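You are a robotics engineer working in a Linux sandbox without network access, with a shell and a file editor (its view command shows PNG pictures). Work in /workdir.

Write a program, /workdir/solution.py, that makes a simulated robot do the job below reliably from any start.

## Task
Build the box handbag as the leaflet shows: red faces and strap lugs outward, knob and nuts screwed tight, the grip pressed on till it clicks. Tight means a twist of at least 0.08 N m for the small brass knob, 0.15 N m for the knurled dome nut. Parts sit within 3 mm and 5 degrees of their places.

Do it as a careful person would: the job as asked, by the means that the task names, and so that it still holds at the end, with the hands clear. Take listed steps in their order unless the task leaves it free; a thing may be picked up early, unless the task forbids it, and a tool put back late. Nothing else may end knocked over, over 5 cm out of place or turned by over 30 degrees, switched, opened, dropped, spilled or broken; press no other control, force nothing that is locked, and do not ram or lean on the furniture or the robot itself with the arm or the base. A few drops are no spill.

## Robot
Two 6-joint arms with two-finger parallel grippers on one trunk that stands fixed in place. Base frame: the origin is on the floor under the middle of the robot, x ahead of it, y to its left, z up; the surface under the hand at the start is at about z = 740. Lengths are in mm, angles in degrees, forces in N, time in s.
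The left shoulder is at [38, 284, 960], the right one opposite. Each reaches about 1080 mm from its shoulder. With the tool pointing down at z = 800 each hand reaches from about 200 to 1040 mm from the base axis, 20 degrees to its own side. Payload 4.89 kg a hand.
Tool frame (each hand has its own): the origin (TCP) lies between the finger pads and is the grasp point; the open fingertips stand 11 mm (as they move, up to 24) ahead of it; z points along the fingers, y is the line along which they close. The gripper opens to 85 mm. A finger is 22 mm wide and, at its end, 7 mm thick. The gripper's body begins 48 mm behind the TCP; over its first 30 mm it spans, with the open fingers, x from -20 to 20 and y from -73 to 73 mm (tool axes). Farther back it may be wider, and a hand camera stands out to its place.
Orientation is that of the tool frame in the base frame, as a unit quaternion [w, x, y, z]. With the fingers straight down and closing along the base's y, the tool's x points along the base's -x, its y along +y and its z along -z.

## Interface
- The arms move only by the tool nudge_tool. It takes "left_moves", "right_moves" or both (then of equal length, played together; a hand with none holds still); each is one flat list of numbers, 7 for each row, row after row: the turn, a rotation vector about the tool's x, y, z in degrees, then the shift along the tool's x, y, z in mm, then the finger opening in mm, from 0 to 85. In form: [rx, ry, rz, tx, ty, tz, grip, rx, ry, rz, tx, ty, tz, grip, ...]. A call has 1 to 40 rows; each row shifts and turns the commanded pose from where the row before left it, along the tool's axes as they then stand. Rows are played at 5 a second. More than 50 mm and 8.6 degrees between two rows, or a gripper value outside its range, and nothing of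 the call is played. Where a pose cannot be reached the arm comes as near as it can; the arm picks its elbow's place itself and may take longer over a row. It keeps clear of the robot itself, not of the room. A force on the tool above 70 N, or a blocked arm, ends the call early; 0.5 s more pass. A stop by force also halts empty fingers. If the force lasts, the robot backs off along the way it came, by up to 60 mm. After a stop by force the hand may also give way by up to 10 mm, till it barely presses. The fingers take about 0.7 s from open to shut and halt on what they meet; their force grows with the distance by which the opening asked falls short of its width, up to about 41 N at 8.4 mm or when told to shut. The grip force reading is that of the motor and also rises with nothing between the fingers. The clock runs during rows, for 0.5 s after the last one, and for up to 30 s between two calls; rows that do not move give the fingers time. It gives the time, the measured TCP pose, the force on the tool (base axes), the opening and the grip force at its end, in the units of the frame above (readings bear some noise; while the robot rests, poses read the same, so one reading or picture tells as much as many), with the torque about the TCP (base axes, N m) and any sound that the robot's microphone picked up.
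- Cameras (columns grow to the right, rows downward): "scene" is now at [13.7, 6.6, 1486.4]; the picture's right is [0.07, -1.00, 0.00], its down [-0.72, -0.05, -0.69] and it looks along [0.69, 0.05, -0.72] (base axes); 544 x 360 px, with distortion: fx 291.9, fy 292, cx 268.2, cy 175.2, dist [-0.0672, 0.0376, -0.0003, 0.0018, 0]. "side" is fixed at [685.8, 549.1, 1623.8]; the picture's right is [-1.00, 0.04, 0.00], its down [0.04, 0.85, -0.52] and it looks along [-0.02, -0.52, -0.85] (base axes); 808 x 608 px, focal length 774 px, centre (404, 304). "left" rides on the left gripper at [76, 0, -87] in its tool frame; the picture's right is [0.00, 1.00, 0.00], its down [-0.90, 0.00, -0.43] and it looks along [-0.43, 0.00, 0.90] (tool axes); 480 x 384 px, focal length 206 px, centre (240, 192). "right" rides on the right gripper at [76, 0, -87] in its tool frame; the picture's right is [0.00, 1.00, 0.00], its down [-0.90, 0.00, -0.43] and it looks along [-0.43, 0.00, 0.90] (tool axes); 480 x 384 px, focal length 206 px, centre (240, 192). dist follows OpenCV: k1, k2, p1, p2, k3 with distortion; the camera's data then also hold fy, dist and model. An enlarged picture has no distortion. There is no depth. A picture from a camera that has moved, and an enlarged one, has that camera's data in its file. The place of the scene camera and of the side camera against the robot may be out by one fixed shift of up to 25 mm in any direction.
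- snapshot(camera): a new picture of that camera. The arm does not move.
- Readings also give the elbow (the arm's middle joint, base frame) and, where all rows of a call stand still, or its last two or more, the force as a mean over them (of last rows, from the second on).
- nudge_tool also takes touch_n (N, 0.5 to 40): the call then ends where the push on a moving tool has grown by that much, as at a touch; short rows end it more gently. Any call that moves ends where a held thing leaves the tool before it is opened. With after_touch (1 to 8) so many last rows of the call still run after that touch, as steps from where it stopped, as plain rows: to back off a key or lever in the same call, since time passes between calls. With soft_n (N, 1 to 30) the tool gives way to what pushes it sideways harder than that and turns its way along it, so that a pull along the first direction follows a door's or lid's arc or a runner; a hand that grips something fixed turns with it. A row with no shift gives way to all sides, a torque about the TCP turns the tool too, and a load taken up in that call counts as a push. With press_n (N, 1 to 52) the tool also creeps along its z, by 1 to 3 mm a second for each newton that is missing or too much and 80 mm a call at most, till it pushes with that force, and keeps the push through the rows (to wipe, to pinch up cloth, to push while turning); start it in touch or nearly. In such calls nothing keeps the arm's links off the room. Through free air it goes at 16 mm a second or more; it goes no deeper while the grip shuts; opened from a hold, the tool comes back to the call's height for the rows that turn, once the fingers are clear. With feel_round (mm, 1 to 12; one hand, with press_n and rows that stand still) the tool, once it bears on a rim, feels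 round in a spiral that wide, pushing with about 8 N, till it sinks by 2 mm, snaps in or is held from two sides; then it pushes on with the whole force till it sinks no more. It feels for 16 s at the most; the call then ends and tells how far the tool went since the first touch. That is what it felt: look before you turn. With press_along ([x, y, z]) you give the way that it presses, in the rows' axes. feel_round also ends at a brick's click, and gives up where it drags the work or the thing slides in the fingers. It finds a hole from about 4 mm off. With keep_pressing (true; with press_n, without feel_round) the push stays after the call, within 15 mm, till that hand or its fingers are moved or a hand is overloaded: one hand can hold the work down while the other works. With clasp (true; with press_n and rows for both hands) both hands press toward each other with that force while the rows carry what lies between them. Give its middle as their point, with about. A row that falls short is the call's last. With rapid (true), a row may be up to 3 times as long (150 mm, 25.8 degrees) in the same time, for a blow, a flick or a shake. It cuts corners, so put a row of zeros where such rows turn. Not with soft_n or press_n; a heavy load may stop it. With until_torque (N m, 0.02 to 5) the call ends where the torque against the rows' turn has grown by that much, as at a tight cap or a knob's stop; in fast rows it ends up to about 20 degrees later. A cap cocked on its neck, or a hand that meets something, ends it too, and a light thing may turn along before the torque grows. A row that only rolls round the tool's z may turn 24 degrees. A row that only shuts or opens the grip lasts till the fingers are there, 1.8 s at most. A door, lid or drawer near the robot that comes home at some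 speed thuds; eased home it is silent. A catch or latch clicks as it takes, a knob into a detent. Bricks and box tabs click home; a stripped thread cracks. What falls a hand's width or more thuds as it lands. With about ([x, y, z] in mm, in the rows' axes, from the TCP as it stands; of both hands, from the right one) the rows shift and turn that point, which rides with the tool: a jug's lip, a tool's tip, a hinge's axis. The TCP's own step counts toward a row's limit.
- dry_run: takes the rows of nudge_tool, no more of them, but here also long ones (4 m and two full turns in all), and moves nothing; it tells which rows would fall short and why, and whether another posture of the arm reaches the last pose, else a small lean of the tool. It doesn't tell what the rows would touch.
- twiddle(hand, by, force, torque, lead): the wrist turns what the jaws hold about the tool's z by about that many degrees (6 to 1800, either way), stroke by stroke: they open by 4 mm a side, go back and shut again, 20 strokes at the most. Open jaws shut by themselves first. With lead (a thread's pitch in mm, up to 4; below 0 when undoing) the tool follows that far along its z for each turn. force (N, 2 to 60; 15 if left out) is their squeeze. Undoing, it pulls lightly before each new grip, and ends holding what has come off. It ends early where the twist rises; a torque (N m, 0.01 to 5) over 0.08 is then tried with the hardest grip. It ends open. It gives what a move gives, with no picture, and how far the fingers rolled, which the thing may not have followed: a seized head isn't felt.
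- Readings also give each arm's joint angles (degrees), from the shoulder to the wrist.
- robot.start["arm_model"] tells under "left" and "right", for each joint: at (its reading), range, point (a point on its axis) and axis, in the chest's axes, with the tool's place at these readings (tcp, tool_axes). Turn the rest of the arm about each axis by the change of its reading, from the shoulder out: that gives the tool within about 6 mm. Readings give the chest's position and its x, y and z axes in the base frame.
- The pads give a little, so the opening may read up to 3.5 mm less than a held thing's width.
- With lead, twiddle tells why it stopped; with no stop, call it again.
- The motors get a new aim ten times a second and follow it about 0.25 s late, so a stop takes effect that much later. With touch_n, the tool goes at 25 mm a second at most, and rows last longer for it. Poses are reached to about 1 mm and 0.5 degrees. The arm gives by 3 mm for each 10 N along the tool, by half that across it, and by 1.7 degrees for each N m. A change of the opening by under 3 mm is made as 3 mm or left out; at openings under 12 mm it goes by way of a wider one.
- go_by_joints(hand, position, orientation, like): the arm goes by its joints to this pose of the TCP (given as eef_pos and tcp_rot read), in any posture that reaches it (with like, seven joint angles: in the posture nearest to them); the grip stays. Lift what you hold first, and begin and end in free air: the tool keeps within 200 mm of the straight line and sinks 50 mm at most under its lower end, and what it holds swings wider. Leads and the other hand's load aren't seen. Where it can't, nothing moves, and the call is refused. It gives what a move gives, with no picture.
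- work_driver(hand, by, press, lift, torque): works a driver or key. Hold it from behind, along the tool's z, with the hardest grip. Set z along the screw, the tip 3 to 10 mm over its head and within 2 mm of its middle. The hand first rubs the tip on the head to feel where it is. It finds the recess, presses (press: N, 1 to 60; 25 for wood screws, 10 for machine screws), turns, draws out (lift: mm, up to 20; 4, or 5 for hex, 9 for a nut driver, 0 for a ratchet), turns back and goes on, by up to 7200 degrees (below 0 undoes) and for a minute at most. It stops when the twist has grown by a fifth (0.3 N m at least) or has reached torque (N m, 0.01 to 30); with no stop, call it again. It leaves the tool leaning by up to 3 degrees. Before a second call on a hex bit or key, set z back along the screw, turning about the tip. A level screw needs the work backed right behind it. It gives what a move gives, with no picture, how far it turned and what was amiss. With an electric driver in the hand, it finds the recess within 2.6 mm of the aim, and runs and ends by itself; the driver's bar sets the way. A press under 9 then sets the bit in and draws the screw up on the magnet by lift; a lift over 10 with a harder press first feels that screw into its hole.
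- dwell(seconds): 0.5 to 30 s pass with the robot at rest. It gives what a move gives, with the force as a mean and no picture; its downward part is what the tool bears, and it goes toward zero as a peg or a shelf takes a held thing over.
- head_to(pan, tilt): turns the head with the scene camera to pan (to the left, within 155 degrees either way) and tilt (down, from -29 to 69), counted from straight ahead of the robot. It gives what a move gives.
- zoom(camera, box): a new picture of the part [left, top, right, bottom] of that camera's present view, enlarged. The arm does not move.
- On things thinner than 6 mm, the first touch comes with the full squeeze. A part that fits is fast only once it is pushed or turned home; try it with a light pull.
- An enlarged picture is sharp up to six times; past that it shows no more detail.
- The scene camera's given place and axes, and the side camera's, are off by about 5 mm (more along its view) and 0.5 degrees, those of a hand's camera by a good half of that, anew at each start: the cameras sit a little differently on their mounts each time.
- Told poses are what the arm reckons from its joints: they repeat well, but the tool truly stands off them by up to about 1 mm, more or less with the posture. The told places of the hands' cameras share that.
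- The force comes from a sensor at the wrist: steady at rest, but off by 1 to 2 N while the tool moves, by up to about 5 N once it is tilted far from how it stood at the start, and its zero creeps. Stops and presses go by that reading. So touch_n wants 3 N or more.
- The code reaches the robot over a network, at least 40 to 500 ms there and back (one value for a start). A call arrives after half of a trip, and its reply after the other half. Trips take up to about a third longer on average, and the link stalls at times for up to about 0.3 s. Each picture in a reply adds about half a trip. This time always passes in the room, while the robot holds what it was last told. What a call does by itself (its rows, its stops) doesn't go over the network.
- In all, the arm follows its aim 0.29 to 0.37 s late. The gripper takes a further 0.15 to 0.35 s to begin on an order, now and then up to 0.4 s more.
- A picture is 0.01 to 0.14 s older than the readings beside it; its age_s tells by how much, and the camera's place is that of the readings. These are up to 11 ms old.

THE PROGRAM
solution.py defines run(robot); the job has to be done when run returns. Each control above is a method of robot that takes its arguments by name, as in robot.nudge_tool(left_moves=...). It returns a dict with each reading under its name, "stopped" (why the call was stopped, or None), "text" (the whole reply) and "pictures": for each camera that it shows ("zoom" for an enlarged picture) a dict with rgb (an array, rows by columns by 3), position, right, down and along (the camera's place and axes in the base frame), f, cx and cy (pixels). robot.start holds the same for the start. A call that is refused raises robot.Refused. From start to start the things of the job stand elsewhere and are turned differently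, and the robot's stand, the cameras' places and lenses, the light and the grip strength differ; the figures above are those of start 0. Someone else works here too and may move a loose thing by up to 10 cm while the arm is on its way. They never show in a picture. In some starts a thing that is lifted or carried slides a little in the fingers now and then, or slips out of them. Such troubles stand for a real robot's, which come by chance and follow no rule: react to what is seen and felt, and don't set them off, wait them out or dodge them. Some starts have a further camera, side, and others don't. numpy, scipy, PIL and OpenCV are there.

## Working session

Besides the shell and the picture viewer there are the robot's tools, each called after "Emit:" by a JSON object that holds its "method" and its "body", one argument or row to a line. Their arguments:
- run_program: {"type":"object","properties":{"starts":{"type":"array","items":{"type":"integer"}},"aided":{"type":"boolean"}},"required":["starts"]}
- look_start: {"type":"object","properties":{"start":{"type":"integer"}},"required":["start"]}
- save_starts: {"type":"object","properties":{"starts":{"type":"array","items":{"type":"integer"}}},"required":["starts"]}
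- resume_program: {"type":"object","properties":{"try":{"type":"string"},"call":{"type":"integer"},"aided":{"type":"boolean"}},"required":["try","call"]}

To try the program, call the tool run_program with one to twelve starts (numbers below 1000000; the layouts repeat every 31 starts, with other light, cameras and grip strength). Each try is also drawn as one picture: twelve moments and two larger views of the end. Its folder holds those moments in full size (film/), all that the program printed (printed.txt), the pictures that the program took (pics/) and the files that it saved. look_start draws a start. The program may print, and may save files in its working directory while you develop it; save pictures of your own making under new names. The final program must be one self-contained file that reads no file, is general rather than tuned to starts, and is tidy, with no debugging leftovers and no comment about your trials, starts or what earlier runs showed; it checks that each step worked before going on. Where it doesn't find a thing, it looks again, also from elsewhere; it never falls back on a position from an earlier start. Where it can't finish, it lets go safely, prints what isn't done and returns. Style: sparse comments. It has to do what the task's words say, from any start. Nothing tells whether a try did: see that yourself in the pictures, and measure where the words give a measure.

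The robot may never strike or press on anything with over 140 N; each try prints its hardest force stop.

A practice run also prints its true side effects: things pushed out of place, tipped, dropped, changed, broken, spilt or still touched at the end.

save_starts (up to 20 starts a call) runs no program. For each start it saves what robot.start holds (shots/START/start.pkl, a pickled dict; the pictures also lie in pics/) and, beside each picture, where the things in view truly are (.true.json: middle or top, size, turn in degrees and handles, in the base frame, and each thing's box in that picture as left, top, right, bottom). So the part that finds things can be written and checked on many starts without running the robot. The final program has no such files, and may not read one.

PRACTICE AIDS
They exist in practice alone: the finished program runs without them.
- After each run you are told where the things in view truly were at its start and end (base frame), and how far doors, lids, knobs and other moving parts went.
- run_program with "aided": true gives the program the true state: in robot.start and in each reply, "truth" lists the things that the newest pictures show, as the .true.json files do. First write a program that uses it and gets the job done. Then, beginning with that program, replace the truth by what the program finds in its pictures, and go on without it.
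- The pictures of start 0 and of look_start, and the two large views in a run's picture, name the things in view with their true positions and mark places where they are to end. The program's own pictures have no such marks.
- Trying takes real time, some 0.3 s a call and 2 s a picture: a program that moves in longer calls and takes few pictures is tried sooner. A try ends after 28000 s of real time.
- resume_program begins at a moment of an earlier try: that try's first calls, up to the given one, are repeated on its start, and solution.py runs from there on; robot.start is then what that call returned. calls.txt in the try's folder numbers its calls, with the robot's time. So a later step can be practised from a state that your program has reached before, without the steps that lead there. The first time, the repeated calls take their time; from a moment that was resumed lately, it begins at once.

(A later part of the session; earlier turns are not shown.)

```bash
cd /workdir; ls; ls dev dev/src; wc -l dev/src/*.py dev/*.py; ls runs | tail -30
```

```text
dev
pics
runs
shots
solution.py
start0
tools_ls.py
dev:
ba.py
brief.sh
build.py
cal0.py
cal1.py
cal2.py
dbg.py
e1.py
e2.py
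fix0.pkl
fix1.pkl
fix2.pkl
lib0.py
m1.py
mont.py
off.py
opt.py
opt2.py
ortho.py
show.py
src
src_old1
t_cal.py
x.py

dev/src:
10_geometry.py
20_shapes.py
30_vision.py
40_finding.py
50_arm.py
60_planning.py
70_job.py
  231 dev/src/10_geometry.py
  173 dev/src/20_shapes.py
  150 dev/src/30_vision.py
   20 dev/src/40_finding.py
  187 dev/src/50_arm.py
  274 dev/src/60_planning.py
  355 dev/src/70_job.py
   33 dev/ba.py
    4 dev/build.py
   17 dev/cal0.py
   47 dev/cal1.py
   10 dev/cal2.py
   86 dev/dbg.py
   25 dev/e1.py
   28 dev/e2.py
   48 dev/lib0.py
   50 dev/m1.py
   13 dev/mont.py
   31 dev/off.py
   48 dev/opt.py
   24 dev/opt2.py
   21 dev/ortho.py
    8 dev/show.py
   14 dev/t_cal.py
   26 dev/x.py
 1923 total
001_start0
003_start0
004_start0
005_start0
006_start0
007_start0
008_start0
008_start13
008_start4
009_start10
010_start10
010_start13
011_start10
011_start13
012_start10
013_start10
014_start10
015_start10
015_start13
016_start1
017_start1
018_start1
019_start13
```

```bash
cd /workdir; cat dev/src/10_geometry.py dev/src/20_shapes.py
```

```text
"""Builds the box handbag: finds each part by fitting its shape to pictures, then sets it in by sight and touch."""
import itertools
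from functools import lru_cache, partial, reduce

import cv2
import numpy as np
from scipy.spatial import ConvexHull
from scipy.spatial.transform import Rotation

X, Y, Z = np.eye(3)


# ---------------------------------------------------------------- geometry

def unit(v):
    return v / np.linalg.norm(v, axis=-1, keepdims=True)


def frame(at=(0, 0, 0), turn=(0, 0, 0)):
    """Rigid transform from a place and a rotation vector in degrees."""
    T = np.eye(4)
    T[:3, :3] = Rotation.from_rotvec(np.array(turn, float), degrees=True).as_matrix()
    T[:3, 3] = at
    return T


def inv(T):
    U = np.eye(4)
    U[:3, :3] = T[:3, :3].T
    U[:3, 3] = -T[:3, :3].T @ T[:3, 3]
    return U


def apply(T, points):
    return np.asarray(points, float) @ T[:3, :3].T + T[:3, 3]


def turn_of(T):
    return Rotation.from_matrix(T[:3, :3]).as_rotvec(degrees=True)


def rigid(T):
    """The same pose without rounding errors in its axes."""
    return frame(T[:3, 3], turn_of(T))


def gap(A, B):
    """Distance and angle between two poses."""
    return np.linalg.norm(A[:3, 3] - B[:3, 3]), np.linalg.norm(turn_of(inv(A) @ B))


def tipped(T, start, end, about):
    """Pose T turned about a point so that the direction `start` comes to lie along `end`."""
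    axis = np.cross(start, end) if angle(start, end) < 179.9 else np.cross(start, np.eye(3)[np.abs(start).argmin()])
    return frame(about, axis / (np.linalg.norm(axis) + 1e-12) * angle(start, end)) @ frame(-np.asarray(about)) @ T


def angle(a, b):
    return np.degrees(np.arccos(np.clip(unit(a) @ unit(b), -1, 1)))


def outline(length, width, radius=0.0, x=0.0, y=0.0):
    """Rectangle with rounded corners."""
    arc = np.linspace(0, np.pi / 2, 5 if radius else 1)
    corners = [(1, 1), (-1, 1), (-1, -1), (1, -1)]
    return np.array([(x + a * (length / 2 - radius) + radius * np.cos(t + k * np.pi / 2),
                      y + b * (width / 2 - radius) + radius * np.sin(t + k * np.pi / 2))
                     for k, (a, b) in enumerate(corners) for t in arc])


def circle(radius, x=0.0, y=0.0, n=24):
    t = np.arange(n) * 2 * np.pi / n
    return np.c_[x + radius * np.cos(t), y + radius * np.sin(t)]


def stack(*layers):
    """Points of outlines, each given with its height."""
    return np.vstack([np.c_[shape, np.full(len(shape), z)] for shape, z in layers])


def prism(shape, z0, z1):
    return stack((shape, z0), (shape, z1))


def slab(length, width, z0, z1, radius):
    """Plate with all edges rounded."""
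    insets = radius * np.array([(0, 1), (0.3, 0.3), (0.9, 0)])
    return stack(*[(outline(length - 2 * a, width - 2 * a, radius - a), z) for a, b in insets for z in (z0 + b, z1 - b)])


def box(xs, ys, zs):
    return np.array(list(itertools.product(xs, ys, zs)), float)


def lathe(profile, x=0.0, y=0.0):
    return stack(*[(circle(r, x, y), z) for r, z in profile])


def tube(a, b, radius):
    a, b = np.array(a, float), np.array(b, float)
    ring = circle(radius, n=16) @ np.array([Y, np.cross(unit(b - a), Y)])
    return np.vstack([a + ring, b + ring])


class Solid:
    """Convex piece of one colour. Its edges count as outline, and where sharp also as creases."""

    def __init__(self, points, colour, creases=True, seen=True):
        hull = ConvexHull(points)
        self.points, self.colour = points[hull.vertices], colour
        _, first, face = np.unique(hull.equations.round(4) + 0.0, axis=0, return_index=True, return_inverse=True)
        self.planes = hull.equations[first]
        self.triangles, self.normals = points[hull.simplices], hull.equations[:, :3]
        self.edges, self.seen = [], seen
        for i, neighbours in enumerate(hull.neighbors):
            for k, j in enumerate(neighbours):
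                if i < j and face[i] != face[j]:
                    a, b = points[np.delete(hull.simplices[i], k)]
                    m, n = self.normals[i], self.normals[j]
                    self.edges.append((a, b, m, n, creases and m @ n < 0.75))

    def depth(self, points):
        """Roughly the distance of points from the solid; below zero inside it."""
        return (points @ self.planes[:, :3].T + self.planes[:, 3]).max(axis=1)

    def hides(self, eye, points, grow):
        start = self.planes[:, :3] @ eye + self.planes[:, 3] - grow
        slope = (points - eye) @ self.planes[:, :3].T
        t = -start / np.where(np.abs(slope) < 1e-9, 1e-9, slope)
        enter = np.where(slope < 0, t, 0).max(axis=1, initial=0)
        leave = np.where(slope >= 0, t, 1).min(axis=1, initial=1)
        return (enter < leave) & (start > 0).any()


class Shape:
    """Solids and marks (closed lines on a face: holes, windows), sampled along their edges and over their faces."""

    def __init__(self, solids, marks=(), holes=(), step=1.5, weight=1.0):
        self.solids = solids
        self.corners = np.vstack([s.points for s in solids])
        low, high = self.corners.min(axis=0), self.corners.max(axis=0)
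        self.middle, self.size = (low + high) / 2, high - low
        self.radius = np.linalg.norm(self.corners - self.middle, axis=1).max()
        edges = [edge + (i,) for i, s in enumerate(solids) if s.seen for edge in s.edges]
        for line, normal in marks:
            edges += [(a, b, normal, normal, True, -1) for a, b in zip(line, np.roll(line, 1, axis=0))]
        rows = [np.zeros((0, 15))]
        for a, b, m, n, sharp, owner in edges:
            length = np.linalg.norm(b - a)
            count = max(1, round(length / step))
            t = (np.arange(count)[:, None] + 0.5) / count
            rest = np.r_[(b - a) / length, m, n, sharp, length / count, owner]
            rows.append(np.c_[a + t * (b - a), np.tile(rest, (count, 1))])
        rows = np.vstack(rows)
        rows = rows[self._exposed(rows[:, :3], np.where(rows[:, 14] < 0, np.nan, rows[:, 14]))]
        self.edge, self.tangent, self.left, self.right = np.split(rows[:, :12], 4, axis=1)
        self.sharp, self.length = rows[:, 12] > 0, rows[:, 13] * weight
        self._sample_faces(holes)
        wires = np.vstack([np.linspace(a, b, 2 + int(np.linalg.norm(b - a) / 3)) for s in solids for a, b, *_ in s.edges])
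        self.wires = wires[np.unique((wires / 2).round(), axis=0, return_index=True)[1]]

    def _exposed(self, points, owner):
        free = np.ones(len(points), bool)
        for i, solid in enumerate(self.solids):
            free &= (owner == i) | np.isnan(owner) | (solid.depth(points) > 0.1)
        return free

    def _sample_faces(self, holes, count=900):
        random = np.random.default_rng(0)
        triangles = np.vstack([s.triangles for s in self.solids])
        owner = np.concatenate([[i] * len(s.triangles) for i, s in enumerate(self.solids)])
        area = np.linalg.norm(np.cross(triangles[:, 1] - triangles[:, 0], triangles[:, 2] - triangles[:, 0]), axis=1)
        pick = random.choice(len(area), count, p=area / area.sum())
        points = np.einsum('nk,nkd->nd', random.dirichlet([1, 1, 1], count), triangles[pick])
        keep = self._exposed(points, owner[pick])
        for hole in holes:
            keep &= Solid(hole, None, seen=False).depth(points) > 0.5
        self.face, self.normal = points[keep], np.vstack([s.normals for s in self.solids])[pick][keep]
        self.colour = np.array([self.solids[i].colour for i in owner[pick][keep]])


class Body:
    """A shape at a pose."""

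    def __init__(self, kind, pose, shape=None):
        self.kind, self.pose = kind, pose
        self.shape = shape or shape_of(kind)

    @property
    def middle(self):
        return apply(self.pose, self.shape.middle)

    def hides(self, eye, points, grow):
        back = inv(self.pose)
        eye, points = apply(back, eye), apply(back, points)
        ray = points - eye
        along = np.clip(ray @ (self.shape.middle - eye) / (ray * ray).sum(axis=1), 0, 1)
        near = np.linalg.norm(eye + along[:, None] * ray - self.shape.middle, axis=1) < self.shape.radius + grow + 1
        hidden = np.zeros(len(points), bool)
        if near.any():
            hidden[near] = np.any([s.hides(eye, points[near], grow) for s in self.shape.solids], axis=0)
        return hidden

    @property
    def corners(self):
        return apply(self.pose, self.shape.corners)

    def at(self, pose):
        return Body(self.kind, pose, self.shape)

    def distance(self, points, enough=30.0):
        """Roughly the least distance from any of the points to the body, if it is under `enough`."""
        points = apply(inv(self.pose), points)
        points = points[(np.abs(points - self.shape.middle) - self.shape.size / 2).max(axis=1) < enough]
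        return min(s.depth(points).min(initial=enough) for s in self.shape.solids) if len(points) else enough


def clearance(bodies, others, enough=30.0):
    """Roughly the least gap between two sets of bodies, if it is under `enough`; below zero where they overlap."""
    for a in bodies:
        wires = apply(a.pose, a.shape.wires)
        for b in others:
            if np.linalg.norm(a.middle - b.middle) < a.shape.radius + b.shape.radius + enough:
                enough = b.distance(wires, enough)
                if b.shape.radius < 200:
                    enough = a.distance(apply(b.pose, b.shape.wires), enough)
            if enough < -2:
                return enough
    return enough


# ---------------------------------------------------------------- the kit
# Parts have their origin on their underside and x along the bag, as they sit in it.

MAT, PINE, WALNUT, RED, BRASS, BLACK, WHITE, CREAM, MAROON = range(9)
TABLE_Z, BOARD_THICKNESS = 740.0, 9.0
ROD_X, ROD_TOP = 88.0, 133.0
RACK_X, RACK_YS = 250.0, (25.0, -25.0, -75.0)
ROUND, SCREWED, PANELS = ('collar', 'knob', 'nut'), ('knob', 'nut'), ('divider', 'badge', 'pocket')
REVERSIBLE = ('divider', 'rim', 'top', 'handle', 'grip')


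def bore(radius, z0, z1, x=0.0):
    return [(stack((circle(radius, x, n=16), z1)), Z), (stack((circle(radius, x, n=16), z0)), -Z)]


def block(length, width, height, x, y):
    side, top = outline(length, width, 0, x, y), outline(length - 1, width - 1, 0, x, y)
    return Solid(stack((side, 0), (side, height - 1), (top, height - 0.2)), PINE, creases=False)


def fittings_shape():
    """The jig, the rack and the rests on the board."""
    solids = []
    for s in (-1, 1):
        solids += [block(140, 13, 12, 0, 37 * s), block(13, 40, 12, 106 * s, 0), block(8, 64, 8, -250 + 80 * s, -70),
                   block(8, 20, 8, 70 * s, 120), block(8, 20, 8, 90 * s, 120)]
        solids += [block(19, 9.5, 17, RACK_X + 52 * s, y + d) for y in RACK_YS for d in (-7.3, 7.3)]
    return Shape(solids, step=4)


def board_shape():
    """The origin lies under the middle of the bag."""
    plate = Solid(prism(outline(760, 330, y=45), -BOARD_THICKNESS, 0), MAT, creases=False)
    return Shape([plate] + shape_of('fittings').solids, [(stack((outline(752, 322, y=45), 0)), Z)], step=4)


def base_shape():
    step = stack((outline(155.2, 56), 16), (outline(155.2, 56), 20), (outline(152.4, 53.2), 21.4))
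    return Shape([Solid(slab(196, 58, 4, 16.4, 2), WALNUT, seen=False), Solid(step, WALNUT, seen=False)]
                 + [Solid(lathe([(2.95, 16), (2.95, ROD_TOP - 2)], x), BRASS, creases=False) for x in (-ROD_X, ROD_X)], step=2)


def tips_shape():
    """The ends of the two rods: the sharpest marks of where the bag stands."""
    cone = [(3, ROD_TOP - 3), (3, ROD_TOP - 1.7), (2, ROD_TOP)]
    return Shape([Solid(lathe(cone, x), BRASS, creases=False) for x in (-ROD_X, ROD_X)],
                 [(stack((circle(2, x), ROD_TOP)), Z) for x in (-ROD_X, ROD_X)], step=0.5, weight=12)


def end_shape():
    solids = [Solid(prism(outline(15.3, 58, 2, 2.15), 0, 82), WALNUT), Solid(box((9.8, 10.2), (-22, 22), (8, 74)), RED)]
    for width, y in ((5.5, -26.25), (16, -10.5), (16, 10.5), (5.5, 26.25)):
        rib, tip = outline(4.5, width, 0, -7.75, y), outline(2.9, width - 1.6, 0, -7.75, y)
        solids.append(Solid(stack((rib, 0), (rib, 80), (tip, 82)), WALNUT))
    return Shape(solids, bore(3.5, 0, 82))


def divider_shape():
    return Shape([Solid(box((-82, 82), (-2, 2), (0, 68)), CREAM)], step=2)


def panel_shape(patch, colour):
    """Its red face, with the seam and the badge or pocket, looks along y."""
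    def upright(shape, y, z):
        return np.c_[shape[:, 0], np.full(len(shape), y), shape[:, 1] + z]

    shape, z = patch
    return Shape([Solid(box((-82, 82), (-2, 2), (0, 76)), RED),
                  Solid(box((-81.5, 81.5), (-2.05, -2), (0.5, 75.5)), CREAM, seen=False),
                  Solid(np.vstack([upright(shape, y, z) for y in (2, 2.4)]), colour, seen=False)],
                 [(upright(shape, 2.45, z), Y)] + [(upright(outline(144 + d, 64 + d), 2, 38), Y) for d in (-1.1, 1.1)], step=2)


def badge_shape():
    return panel_shape((circle(1) * (16.5, 11.5), 51), BRASS)


def pocket_shape():
    return panel_shape((outline(72, 40), 33), MAROON)


def rim_shape():
    window = outline(132.5, 34)
    marks = [(stack((window, 8)), Z), (stack((window, 0)), -Z)] + bore(3.5, 0, 8, -ROD_X) + bore(3.5, 0, 8, ROD_X)
    return Shape([Solid(prism(outline(196, 58, 3), 0, 8), WALNUT)], marks, [prism(window, -1, 9)], step=2)


def top_shape():
    return Shape([Solid(slab(144, 46, 5, 11, 1.5), RED, creases=False),
                  Solid(prism(outline(131, 32.5), 0, 5), CREAM, seen=False),
                  Solid(lathe([(2.5, 11), (2.5, 16.6), (1.65, 18)]), BRASS, creases=False)], [(stack((circle(1.65), 18)), Z)], step=1)


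def lug_shape():
    slot = outline(9.2, 14, 0, 20.5)
    return Shape([Solid(prism(outline(38.7, 22, 4, 10.65), 0, 4), WHITE)],
                 [(stack((slot, 4)), Z), (stack((slot, 0)), -Z)] + bore(3.5, 0, 4),
                 [prism(slot, -1, 5), prism(circle(3.5), -1, 5)], step=1)


def handle_shape():
    path = [(48.3, 4)] + [(32.3 + 16 * np.cos(t), 40.3 + 16 * np.sin(t)) for t in np.linspace(0, np.pi / 2, 4)]
    solids, marks = [Solid(tube((-32.3, 0, 56.3), (32.3, 0, 56.3), 3.9), BRASS, creases=False)], []
    for s in (-1, 1):
        solids += [Solid(tube((s * a[0], 0, a[1]), (s * b[0], 0, b[1]), 3.9), BRASS, creases=False)
                   for a, b in zip(path, path[1:])]
        solids.append(Solid(prism(outline(55.4, 20, 5, s * 70.3), 0, 4), BRASS))
        marks += bore(3.7, 0, 4, s * ROD_X)
    return Shape(solids, marks)


def grip_shape():
    back = stack((outline(56, 18, 2), 11.3), (outline(56, 18, 2), 14), (outline(55, 17, 1.5), 15.4), (outline(52, 14, 0.5), 16))
    lips = [stack((outline(56, 2.5, y=y), 0), (outline(56, 4.75, y=y), 0.8), (outline(56, 4.75, y=y), 11.3))
            for y in (-6.6, 6.6)]
    return Shape([Solid(p, BLACK, creases=False) for p in [back] + lips], step=1)


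def nut_shape():
    dome = [(2 + 8.4 * np.cos(t), 11 + 8 * np.sin(t)) for t in np.linspace(0, np.pi / 2, 6)]
    return Shape([Solid(lathe([(10.4, 0)] + dome), BRASS, creases=False)], bore(3.5, 0, 19)[1:], step=1)


def knob_shape():
    return Shape([Solid(lathe([(8.9, 0), (8.9, 12), (6.1, 16)]), BRASS)], bore(2.5, 0, 16)[1:], step=1)


def collar_shape():
    return Shape([Solid(lathe([(7.8, 0), (8.6, 0.8), (8.6, 9.2), (7.8, 10)]), BLACK, creases=False)], bore(3.5, 1, 9), step=1)


def table_shape():
    return Shape([Solid(box((-1500, 1500), (-1500, 1500), (-100, 0)), PINE, seen=False)])


def leaflet_shape():
    """The leaflet's card, leaning back along x from its lower edge."""
    return Shape([Solid(apply(frame(turn=(0, 30, 0)), box((0, 2), (-212, 212), (0, 305))), WHITE)], step=8)


def link_shape():
    ball = [(62 * np.cos(t), 62 * np.sin(t)) for t in np.radians((-70, -25, 25, 70))]
    return Shape([Solid(stack(*[(circle(r, n=8), z) for r, z in ball]), WHITE, seen=False)])


@lru_cache(None)
def shape_of(kind):
    return globals()[kind + '_shape']()


def fingertip(opening):
    """How far the fingertips stand ahead of the TCP."""
    return np.sqrt(60 ** 2 - (opening / 2 - 5) ** 2) - 35.6


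@lru_cache(None)
def gripper_shape(opening):
    half, tip = opening / 2, fingertip(opening)
    pieces = [box((-20, 20), (-38, 38), (-80, -48)), prism(circle(39, n=12), -230, -72),
              box((35, 97), (-16, 16), (-125, -92)), box((-62, -35), (-16, 16), (-125, -80))]
    for s in (-1, 1):
        pieces += [np.vstack([box((-11, 11), (s * half, s * (half + 7.5)), (tip,)),
                              box((-11, 11), (s * half, s * (half + 14)), (tip - 38,))]),
                   np.vstack([box((-14, 14), (s * (half + 1), s * (half + 18)), (tip - 36,)),
                              box((-20, 20), (s * (half + 1), s * (half + 32)), (tip - 46,)),
                              box((-20, 20), (s * 8, s * min(half + 54, 74)), (-80, -92))])]
    return Shape([Solid(p, BLACK, seen=False) for p in pieces])


def gripper(pose, opening):
    return Body('gripper', pose, gripper_shape(int(round(opening))))
```

```bash
cd /workdir; cat dev/src/30_vision.py dev/src/40_finding.py dev/src/50_arm.py
```

```text
# ---------------------------------------------------------------- pictures

class View:
    """An enlarged picture. `fix` is the correction of its camera's told pose; `hands` are the grippers in it."""

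    def __init__(self, picture, camera, fix=np.eye(4), hands=()):
        self.camera, self.fix, self.hands = camera, fix, list(hands)
        self.told = camera_pose(picture)
        self.f, self.centre = picture['f'], np.array([picture['cx'], picture['cy']]) - 0.5
        self.rgb = picture['rgb']
        self.size = np.array(self.rgb.shape[1::-1])
        self.tone = cv2.GaussianBlur(np.sqrt(self.rgb.astype(np.float32) + 4) * 16, (0, 0), 0.8)
        self.classes = None

    @property
    def pose(self):
        return self.told @ self.fix

    @property
    def eye(self):
        return self.pose[:3, 3]

    def project(self, points):
        """Pixels and pixels per mm."""
        local = apply(inv(self.pose), points)
        scale = self.f / np.maximum(local[..., 2], 1e-3)
        return local[..., :2] * scale[..., None] + self.centre, scale

    def inside(self, pixels, margin=0):
        return ((pixels >= margin) & (pixels <= self.size - 1 - margin)).all(axis=-1)

    def ground(self, pixels, z):
        rays = np.c_[(np.atleast_2d(pixels) - self.centre) / self.f, np.ones(np.size(pixels) // 2)] @ self.pose[:3, :3].T
        return self.eye + rays * ((z - self.eye[2]) / rays[:, 2:])

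    def unhidden(self, body, points, others):
        """Which points on a body's surface show in the picture."""
        free = self.inside(self.project(points)[0], 3)
        for other, grow in [(body, -0.15)] + [(b, -0.15) for b in others if b is not body] + [(b, 0.6) for b in self.hands]:
            if free.any():
                free[free] = ~other.hides(self.eye, points[free], grow)
        return free

    def edges(self, body, others):
        """Indices of the body's edge samples that show."""
        shape = body.shape
        sight = unit(apply(inv(body.pose), self.eye) - shape.edge)
        a, b = (sight * shape.left).sum(axis=1), (sight * shape.right).sum(axis=1)
        shown = ((a > 0) != (b > 0)) | (shape.sharp & (np.minimum(a, b) > 0.1))
        index = np.flatnonzero(shown & (np.abs((sight * shape.tangent).sum(axis=1)) < 0.97))
        return index[self.unhidden(body, apply(body.pose, shape.edge[index]), others)]

    def trace(self, body, index):
        points = apply(body.pose, body.shape.edge[index])
        pixels, scale = self.project(points)
        along = unit(self.project(points + 0.1 * body.shape.tangent[index] @ body.pose[:3, :3].T)[0] - pixels)
        return points, pixels, scale, along, along[:, ::-1] * [1, -1]

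    def slide(self, body, index, reach):
        """Like match, but all the edge samples shift together to where the most edges lie."""
        points, pixels, scale, _, across = self.trace(body, index)
        stride = max(1.0, reach * scale.mean() / 12)
        smooth = cv2.GaussianBlur(self.tone, (0, 0), 0.5 * stride)
        slopes = [cv2.Sobel(smooth, cv2.CV_32F, *d, scale=stride / 4) for d in ((1, 0), (0, 1))]
        steps = np.arange(-12, 13) * reach * scale.mean() / 12
        shifts = np.array(list(itertools.product(steps, steps)))
        some = slice(None, None, 1 + len(index) // 300)
        places = (pixels[some, None] + shifts).astype(np.float32)
        slope = sum(cv2.remap(s, places, None, cv2.INTER_LINEAR) * across[some, k, None, None] for k, s in enumerate(slopes))
        slope = (slope ** 2).sum(axis=2)
        score = body.shape.length[index][some] @ (slope / (slope + 20.0 ** 2))
        best = shifts[(score * (1 - 0.1 * (shifts ** 2).sum(axis=1) / steps[0] ** 2)).argmax()]
        return points, across, across @ best / scale, np.ones(len(index)), np.full(len(index), 2.0)

    def match(self, body, index, reach):
        """For edge samples: their direction across in the picture, and how far (mm) the likeliest edge lies that way."""
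        points, pixels, scale, along, across = self.trace(body, index)
        span = max(reach * scale.mean(), 1.2)
        stride = max(1.0, span / 8)
        steps = np.arange(-np.ceil(2 * span / stride) - 2, np.ceil(2 * span / stride) + 3) * stride
        line = pixels[:, None] + steps[:, None] * across[:, None]
        profile = sum(cv2.remap(self.tone, (line + k * along[:, None]).astype(np.float32), None, cv2.INTER_LINEAR,
                                borderMode=cv2.BORDER_REPLICATE) for k in (-2, 0, 2)) / 3
        slope = np.linalg.norm(profile[:, 2:] - profile[:, :-2], axis=2)
        before, peak, after = slope[:, :-2], slope[:, 1:-1], slope[:, 2:]
        where = steps[2:-2] + stride * 0.5 * (after - before) / np.maximum(2 * peak - before - after, 1e-3)
        strength = np.where((peak >= before) & (peak > after), peak ** 2 / (peak ** 2 + 12.0 ** 2), 0)
        best = (strength * peak ** 0.3 * np.exp(-0.5 * (where / span) ** 2)).argmax(axis=1)
        rows = np.arange(len(index))
        strength = strength[rows, best]
        return points, across, np.where(strength > 0, where[rows, best], 0) / scale, strength, span / scale


def camera_pose(picture):
    T = frame(picture['position'])
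    T[:3, :3] = Rotation.from_matrix(np.array([picture['right'], picture['down'], picture['along']]).T).as_matrix()
    return T


def twist_rows(push, points, T):
    """How shifts (mm) and turns (degrees) of frame T, in its own axes, move points along the directions `push`."""
    return np.c_[push @ T[:3, :3], np.radians(np.cross(points - T[:3, 3], push)) @ T[:3, :3]]


FREE = (30, 30, 30, 20, 20, 20)


def fit(bodies, views, others=(), search=0, reaches=(3, 2, 1.2, 0.7, 0.4), spread=FREE, axes=None, cameras=None):
    """Moves bodies as one till their edges lie on those in the views; returns the share of edges that agree.

    It first searches `search` mm round, then matches edges within `reaches`.
    `spread` is how far they may be off (mm, degrees) in the frame `axes`, else in the base's axes about their middle.
    `cameras` names the cameras whose mounts are fitted too, each with its spread."""
    cameras = cameras or {}
    scene = list(others) + [b for b in bodies if b not in others]
    prior = 1 / (np.concatenate([spread, *cameras.values()]) + 1e-4) ** 2
    moved = np.zeros(len(prior))
    agree = total = 0.0
    stages = [(View.slide, search), (View.slide, search / 2)] * bool(search) + [(View.match, r) for r in reaches]
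    for measure, reach in stages:
        shown = [(body, view, view.edges(body, scene)) for body in bodies for view in views]
        for _ in range(2 if measure is View.match else 1):
            H, g = np.diag(prior), -prior * moved
            agree = total = 0.0
            pivot = frame(bodies[0].middle) if axes is None else axes
            for body, view, index in shown:
                if len(index) < 8:
                    continue
                points, across, off, strength, span = measure(view, body, index, reach)
                local = apply(inv(view.pose), points)
                push = np.c_[across, -(across * local[:, :2]).sum(axis=1) / local[:, 2]] @ view.pose[:3, :3].T
                J = np.hstack([twist_rows(push, points, pivot)]
                              + [twist_rows(push, points, view.pose) * -float(name == view.camera) for name in cameras])
                length = body.shape.length[index]
                weight = 0.25 * length * strength / (span ** 2 * 0.35 + off ** 2)
                H, g = H + J.T @ (J * weight[:, None]), g + J.T @ (weight * off)
                agree += (length * np.minimum(1, 2 * strength) * np.exp(-0.5 * (off / span) ** 2)).sum()
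                total += length.sum()
            step = np.linalg.solve(H, g)
            moved += step
            motion, *mounts = [frame(s[:3], s[3:]) for s in step.reshape(-1, 6)]
            for body in bodies:
                body.pose = rigid(pivot @ motion @ inv(pivot) @ body.pose)
            for name, mount in zip(cameras, mounts):
                for view in views:
                    if view.camera == name:
                        view.fix = view.fix @ mount
    return agree / (total + 10)




# ---------------------------------------------------------------- finding things

def find_board(view):
    """A rough pose of the board: the bluish rectangle with warmer wood all round it."""
    blueness = np.clip(np.log(view.tone[..., 2] / view.tone[..., 0]), -0.3, 0.3)
    blueness -= np.median(blueness)
    border = np.full((74, 160), -1, np.float32)
    border[4:-4, 4:-4], border[10:-10, 10:-10] = 0.75, 0
    border -= border.mean() * (border != 0) / (border != 0).mean()
    grid = 5.0 * np.stack([*np.meshgrid(np.arange(-180, 180), np.arange(-110, 110)), np.zeros((220, 360))], axis=-1)
    found = []
    for yaw in range(50, 131, 2):
        plane = frame((650, 0, TABLE_Z + BOARD_THICKNESS), (0, 0, yaw))
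        flat = cv2.remap(blueness, view.project(apply(plane, grid))[0].astype(np.float32), None, cv2.INTER_LINEAR)
        _, score, _, (i, j) = cv2.minMaxLoc(cv2.matchTemplate(flat, border, cv2.TM_CCORR))
        found.append((score / (border > 0).sum(), plane @ frame(grid[j + 37, i + 80] - (2.5, 2.5, 0))))
    score, pose = max(found, key=lambda option: option[0])
    return [pose @ frame(turn=(0, 0, flip)) @ frame((0, -45, 0)) for flip in (0, 180)] if score > 0.12 else []
# ---------------------------------------------------------------- the arms

DOWN = frame(turn=(0, 180, 0))


class Trouble(Exception):
    """A step did not go as it should."""


def pointing(at, yaw=0.0, lean=(0, 0, 0)):
    """Tool pose with the fingers down, turned about the vertical and then leaned about its own axes."""
    return frame(at, (0, 0, yaw)) @ DOWN @ frame(turn=lean)


def raised(T, height):
    return frame((0, 0, height)) @ T


def aim(picture, points, margin):
    """Zoom box of a camera round the points, as far as they are in its view."""
    local = apply(inv(picture['pose']), points)
    local = local[local[:, 2] > 20]
    size = np.array(picture['size'], float)
    if not len(local):
        return [0, 0, int(size[0]), int(size[1])]
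    pixels, pad = local[:, :2] / local[:, 2:] * picture['f'] + picture['centre'], margin * picture['f'] / local[:, 2:]
    low, high = np.clip((pixels - pad).min(axis=0), 0, size), np.clip((pixels + pad).max(axis=0), 0, size)
    half = size / 2 * np.clip(((high - low) / size).max(), 1 / 6, 1)
    middle = np.clip((low + high) / 2, half, size - half)
    return [int(round(v)) for v in (*(middle - half), *(middle + half))]


def lens(picture):
    return {'pose': camera_pose(picture), 'f': picture['f'], 'centre': (picture['cx'], picture['cy']),
            'size': picture['rgb'].shape[1::-1]}


class Arm:
    def __init__(self, robot, name):
        self.robot, self.name = robot, name
        self.side = 1 if name == 'left' else -1
        start, model = robot.start, robot.start['arm_model'][name]
        chest = frame(start['chest position'])
        chest[:3, :3] = np.array(start['chest axes']).T
        self.moving = [i for i, (low, high) in enumerate(model['range']) if high > low]
        self.zero, self.range = np.array(model['at'])[self.moving], np.array(model['range'])[self.moving]
        self.pivots = apply(chest, model['point'])[self.moving]
        self.axes = unit(np.array(model['axis'])[self.moving] @ chest[:3, :3].T)
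        tool = frame(model['tcp'])
        tool[:3, :3] = np.array(model['tool_axes']).T
        self.tool_at_zero = rigid(chest @ tool)
        self.load = self.hold = self.grasp = None
        self.read(start)
        self.pose[:3, :3] = self.tool_at_zero[:3, :3]
        self.lens = lens(start['pictures'][name])
        self.mount, self.fix = inv(self.pose) @ self.lens['pose'], np.eye(4)
        self.asked, self.aim = 85.0, self.pose

    def read(self, reply):
        w, x, y, z = reply[self.name + '_tcp_rot']
        self.pose = frame(reply[self.name + '_eef_pos'], Rotation.from_quat([x, y, z, w]).as_rotvec(degrees=True))
        self.joints = np.array(reply[self.name + '_joint angles'])[self.moving]
        self.opening = reply[self.name + '_width']
        self.force = np.array(reply[self.name + '_wrist_force'])
        self.torque = np.array(reply[self.name + '_wrist_torque'])
        self.stopped, self.said = reply['stopped'], reply['text']
        if self.load:
            self.load.pose = self.pose @ self.hold

    def forward(self, joints):
        """Tool pose, and a point on and the direction of each joint's axis."""
        turns = Rotation.from_rotvec(self.axes * (joints - self.zero)[:, None], degrees=True).as_matrix()
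        T, pivots, axes = np.eye(4), [], []
        for pivot, axis, turn in zip(self.pivots, self.axes, turns):
            pivots.append(T[:3, :3] @ pivot + T[:3, 3])
            axes.append(T[:3, :3] @ axis)
            step = np.eye(4)
            step[:3, :3], step[:3, 3] = turn, pivot - turn @ pivot
            T = T @ step
        return T @ self.tool_at_zero, np.array(pivots), np.array(axes)

    def solve(self, goal, seed=None):
        """Joint angles for a pose in the arm's usual posture, or None where it is not well within reach."""
        joints = np.array(self.zero if seed is None else seed, float)
        for _ in range(40):
            T, pivots, axes = self.forward(joints)
            roll = turn_of(inv(T) @ goal)[2]
            if abs(roll) > 20:
                joints[5] += roll * np.sign(axes[5] @ T[:3, 2])
                continue
            error = np.r_[goal[:3, 3] - T[:3, 3], 300 * np.radians(turn_of(goal @ inv(T)))]
            if np.abs(error).max() < 0.3:
                joints[5] = (joints[5] + 180) % 360 - 180
                room = np.minimum(joints - self.range[:, 0], self.range[:, 1] - joints)
                return joints if (room > (3, 3, 10, 3, 3, 3)).all() and 20 < joints[4] < 160 else None
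            J = np.r_[np.cross(axes, T[:3, 3] - pivots).T, 300 * axes.T]
            step = np.degrees(np.linalg.solve(J.T @ J + 30 * np.eye(6), J.T @ error))
            joints += step / max(1, np.abs(step).max() / 20)
            joints[2] = max(joints[2], 4)
        return None

    def links(self, joints):
        """Points along the middle of the forearm and wrist."""
        pivots = self.forward(joints)[1]
        return np.vstack([np.linspace(a, b, n) for a, b, n in zip(pivots[2:], pivots[3:], (8, 3, 3))])

    def between(self, start, goal, step, turn):
        """Poses along the straight way, rolling the way round that the last joint allows."""
        roll = 0.0
        if gap(start, goal)[1] > 8:
            ends = [self.solve(T, self.joints) for T in (start, goal)]
            if ends[0] is not None and ends[1] is not None:
                roll = (ends[1][5] - ends[0][5]) * np.sign(self.axes[5] @ self.tool_at_zero[:3, 2])
        swing, shift = turn_of(inv(start) @ goal @ frame(turn=(0, 0, -roll))), goal[:3, 3] - start[:3, 3]
        count = int(np.ceil(max(np.linalg.norm(shift) / step, np.linalg.norm(swing + roll * Z) / turn, 1)))
        return [frame(t * shift) @ start @ frame(turn=t * swing) @ frame(turn=t * roll * Z)
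                for t in np.arange(1, count + 1) / count]

    def play(self, steps, **options):
        """Plays steps given in the tool's frame; True unless something stopped them.

        `aim` follows the commanded pose, which the arm meets only to some tenths of a millimetre."""
        for k in range(0, len(steps), 40):
            rows = [float(v) for step in steps[k:k + 40] for v in (*turn_of(step), *step[:3, 3], self.asked)]
            self.read(self.robot.nudge_tool(**{self.name + '_moves': rows}, **options))
            self.aim = reduce(np.matmul, steps[k:k + 40], self.aim)
            distance, turn = gap(self.aim, self.pose)
            self.aim = self.pose if self.stopped or distance > 1.5 or turn > 0.6 else rigid(0.6 * self.aim + 0.4 * self.pose)
            if self.load and self.opening < self.grasp.width - 3.4:
                lost, self.load = self.load, None
                raise Trouble(f'the {lost.kind} slipped out of the fingers')
            if self.stopped:
                return False
        return True

    def move(self, *goals, step=40.0, turn=7.5, rest=2, **options):
        poses = [self.aim]
        for goal in goals:
            poses += self.between(poses[-1], goal, step, turn)
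        return self.play([inv(a) @ b for a, b in zip(poses, poses[1:])] + [np.eye(4)] * rest, **options)

    def go(self, *goals, step=40.0):
        """Moves through free air and makes sure that it arrived."""
        for _ in range(3):
            if not self.move(*goals, step=step):
                raise Trouble(f'the {self.name} hand was stopped on its way')
            distance, turn = gap(self.pose, goals[-1])
            if distance < 2 and turn < 0.8:
                return
            goals = goals[-1:]
        raise Trouble(f'the {self.name} hand did not get where it should')

    def fingers(self, opening):
        self.asked = float(np.clip(opening, 0, 85))
        self.play([np.eye(4)] * 3)

    def hand(self):
        return gripper(self.pose, self.opening)

    def bulk(self):
        return [self.hand()] + [Body('link', frame(point)) for point in self.links(self.joints)[::2]]

    def zoom(self, window):
        picture = self.robot.zoom(camera=self.name, box=window)['pictures']['zoom']
        self.pose = rigid(camera_pose(picture) @ inv(self.mount))
        return View(picture, self.name, self.fix, [self.hand()])

    def look(self, points, margin=10.0):
        return self.zoom(aim({**self.lens, 'pose': self.pose @ self.mount @ self.fix}, points, margin))

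    def sweep(self):
        """All that the camera sees beside the gripper, in four enlarged pictures."""
        width, height = self.lens['size']
        return [self.zoom([x, y, x + width // 2, y + height // 2]) for y in (0, height // 3) for x in (0, width // 2)]


class Head:
    def __init__(self, robot):
        self.robot, self.lens, self.fix = robot, lens(robot.start['pictures']['scene']), np.eye(4)

    def zoom(self, window, hands=()):
        return View(self.robot.zoom(camera='scene', box=window)['pictures']['zoom'], 'scene', self.fix, hands)

    def look(self, points, margin=10.0, hands=()):
        return self.zoom(aim({**self.lens, 'pose': self.lens['pose'] @ self.fix}, points, margin), hands)
```

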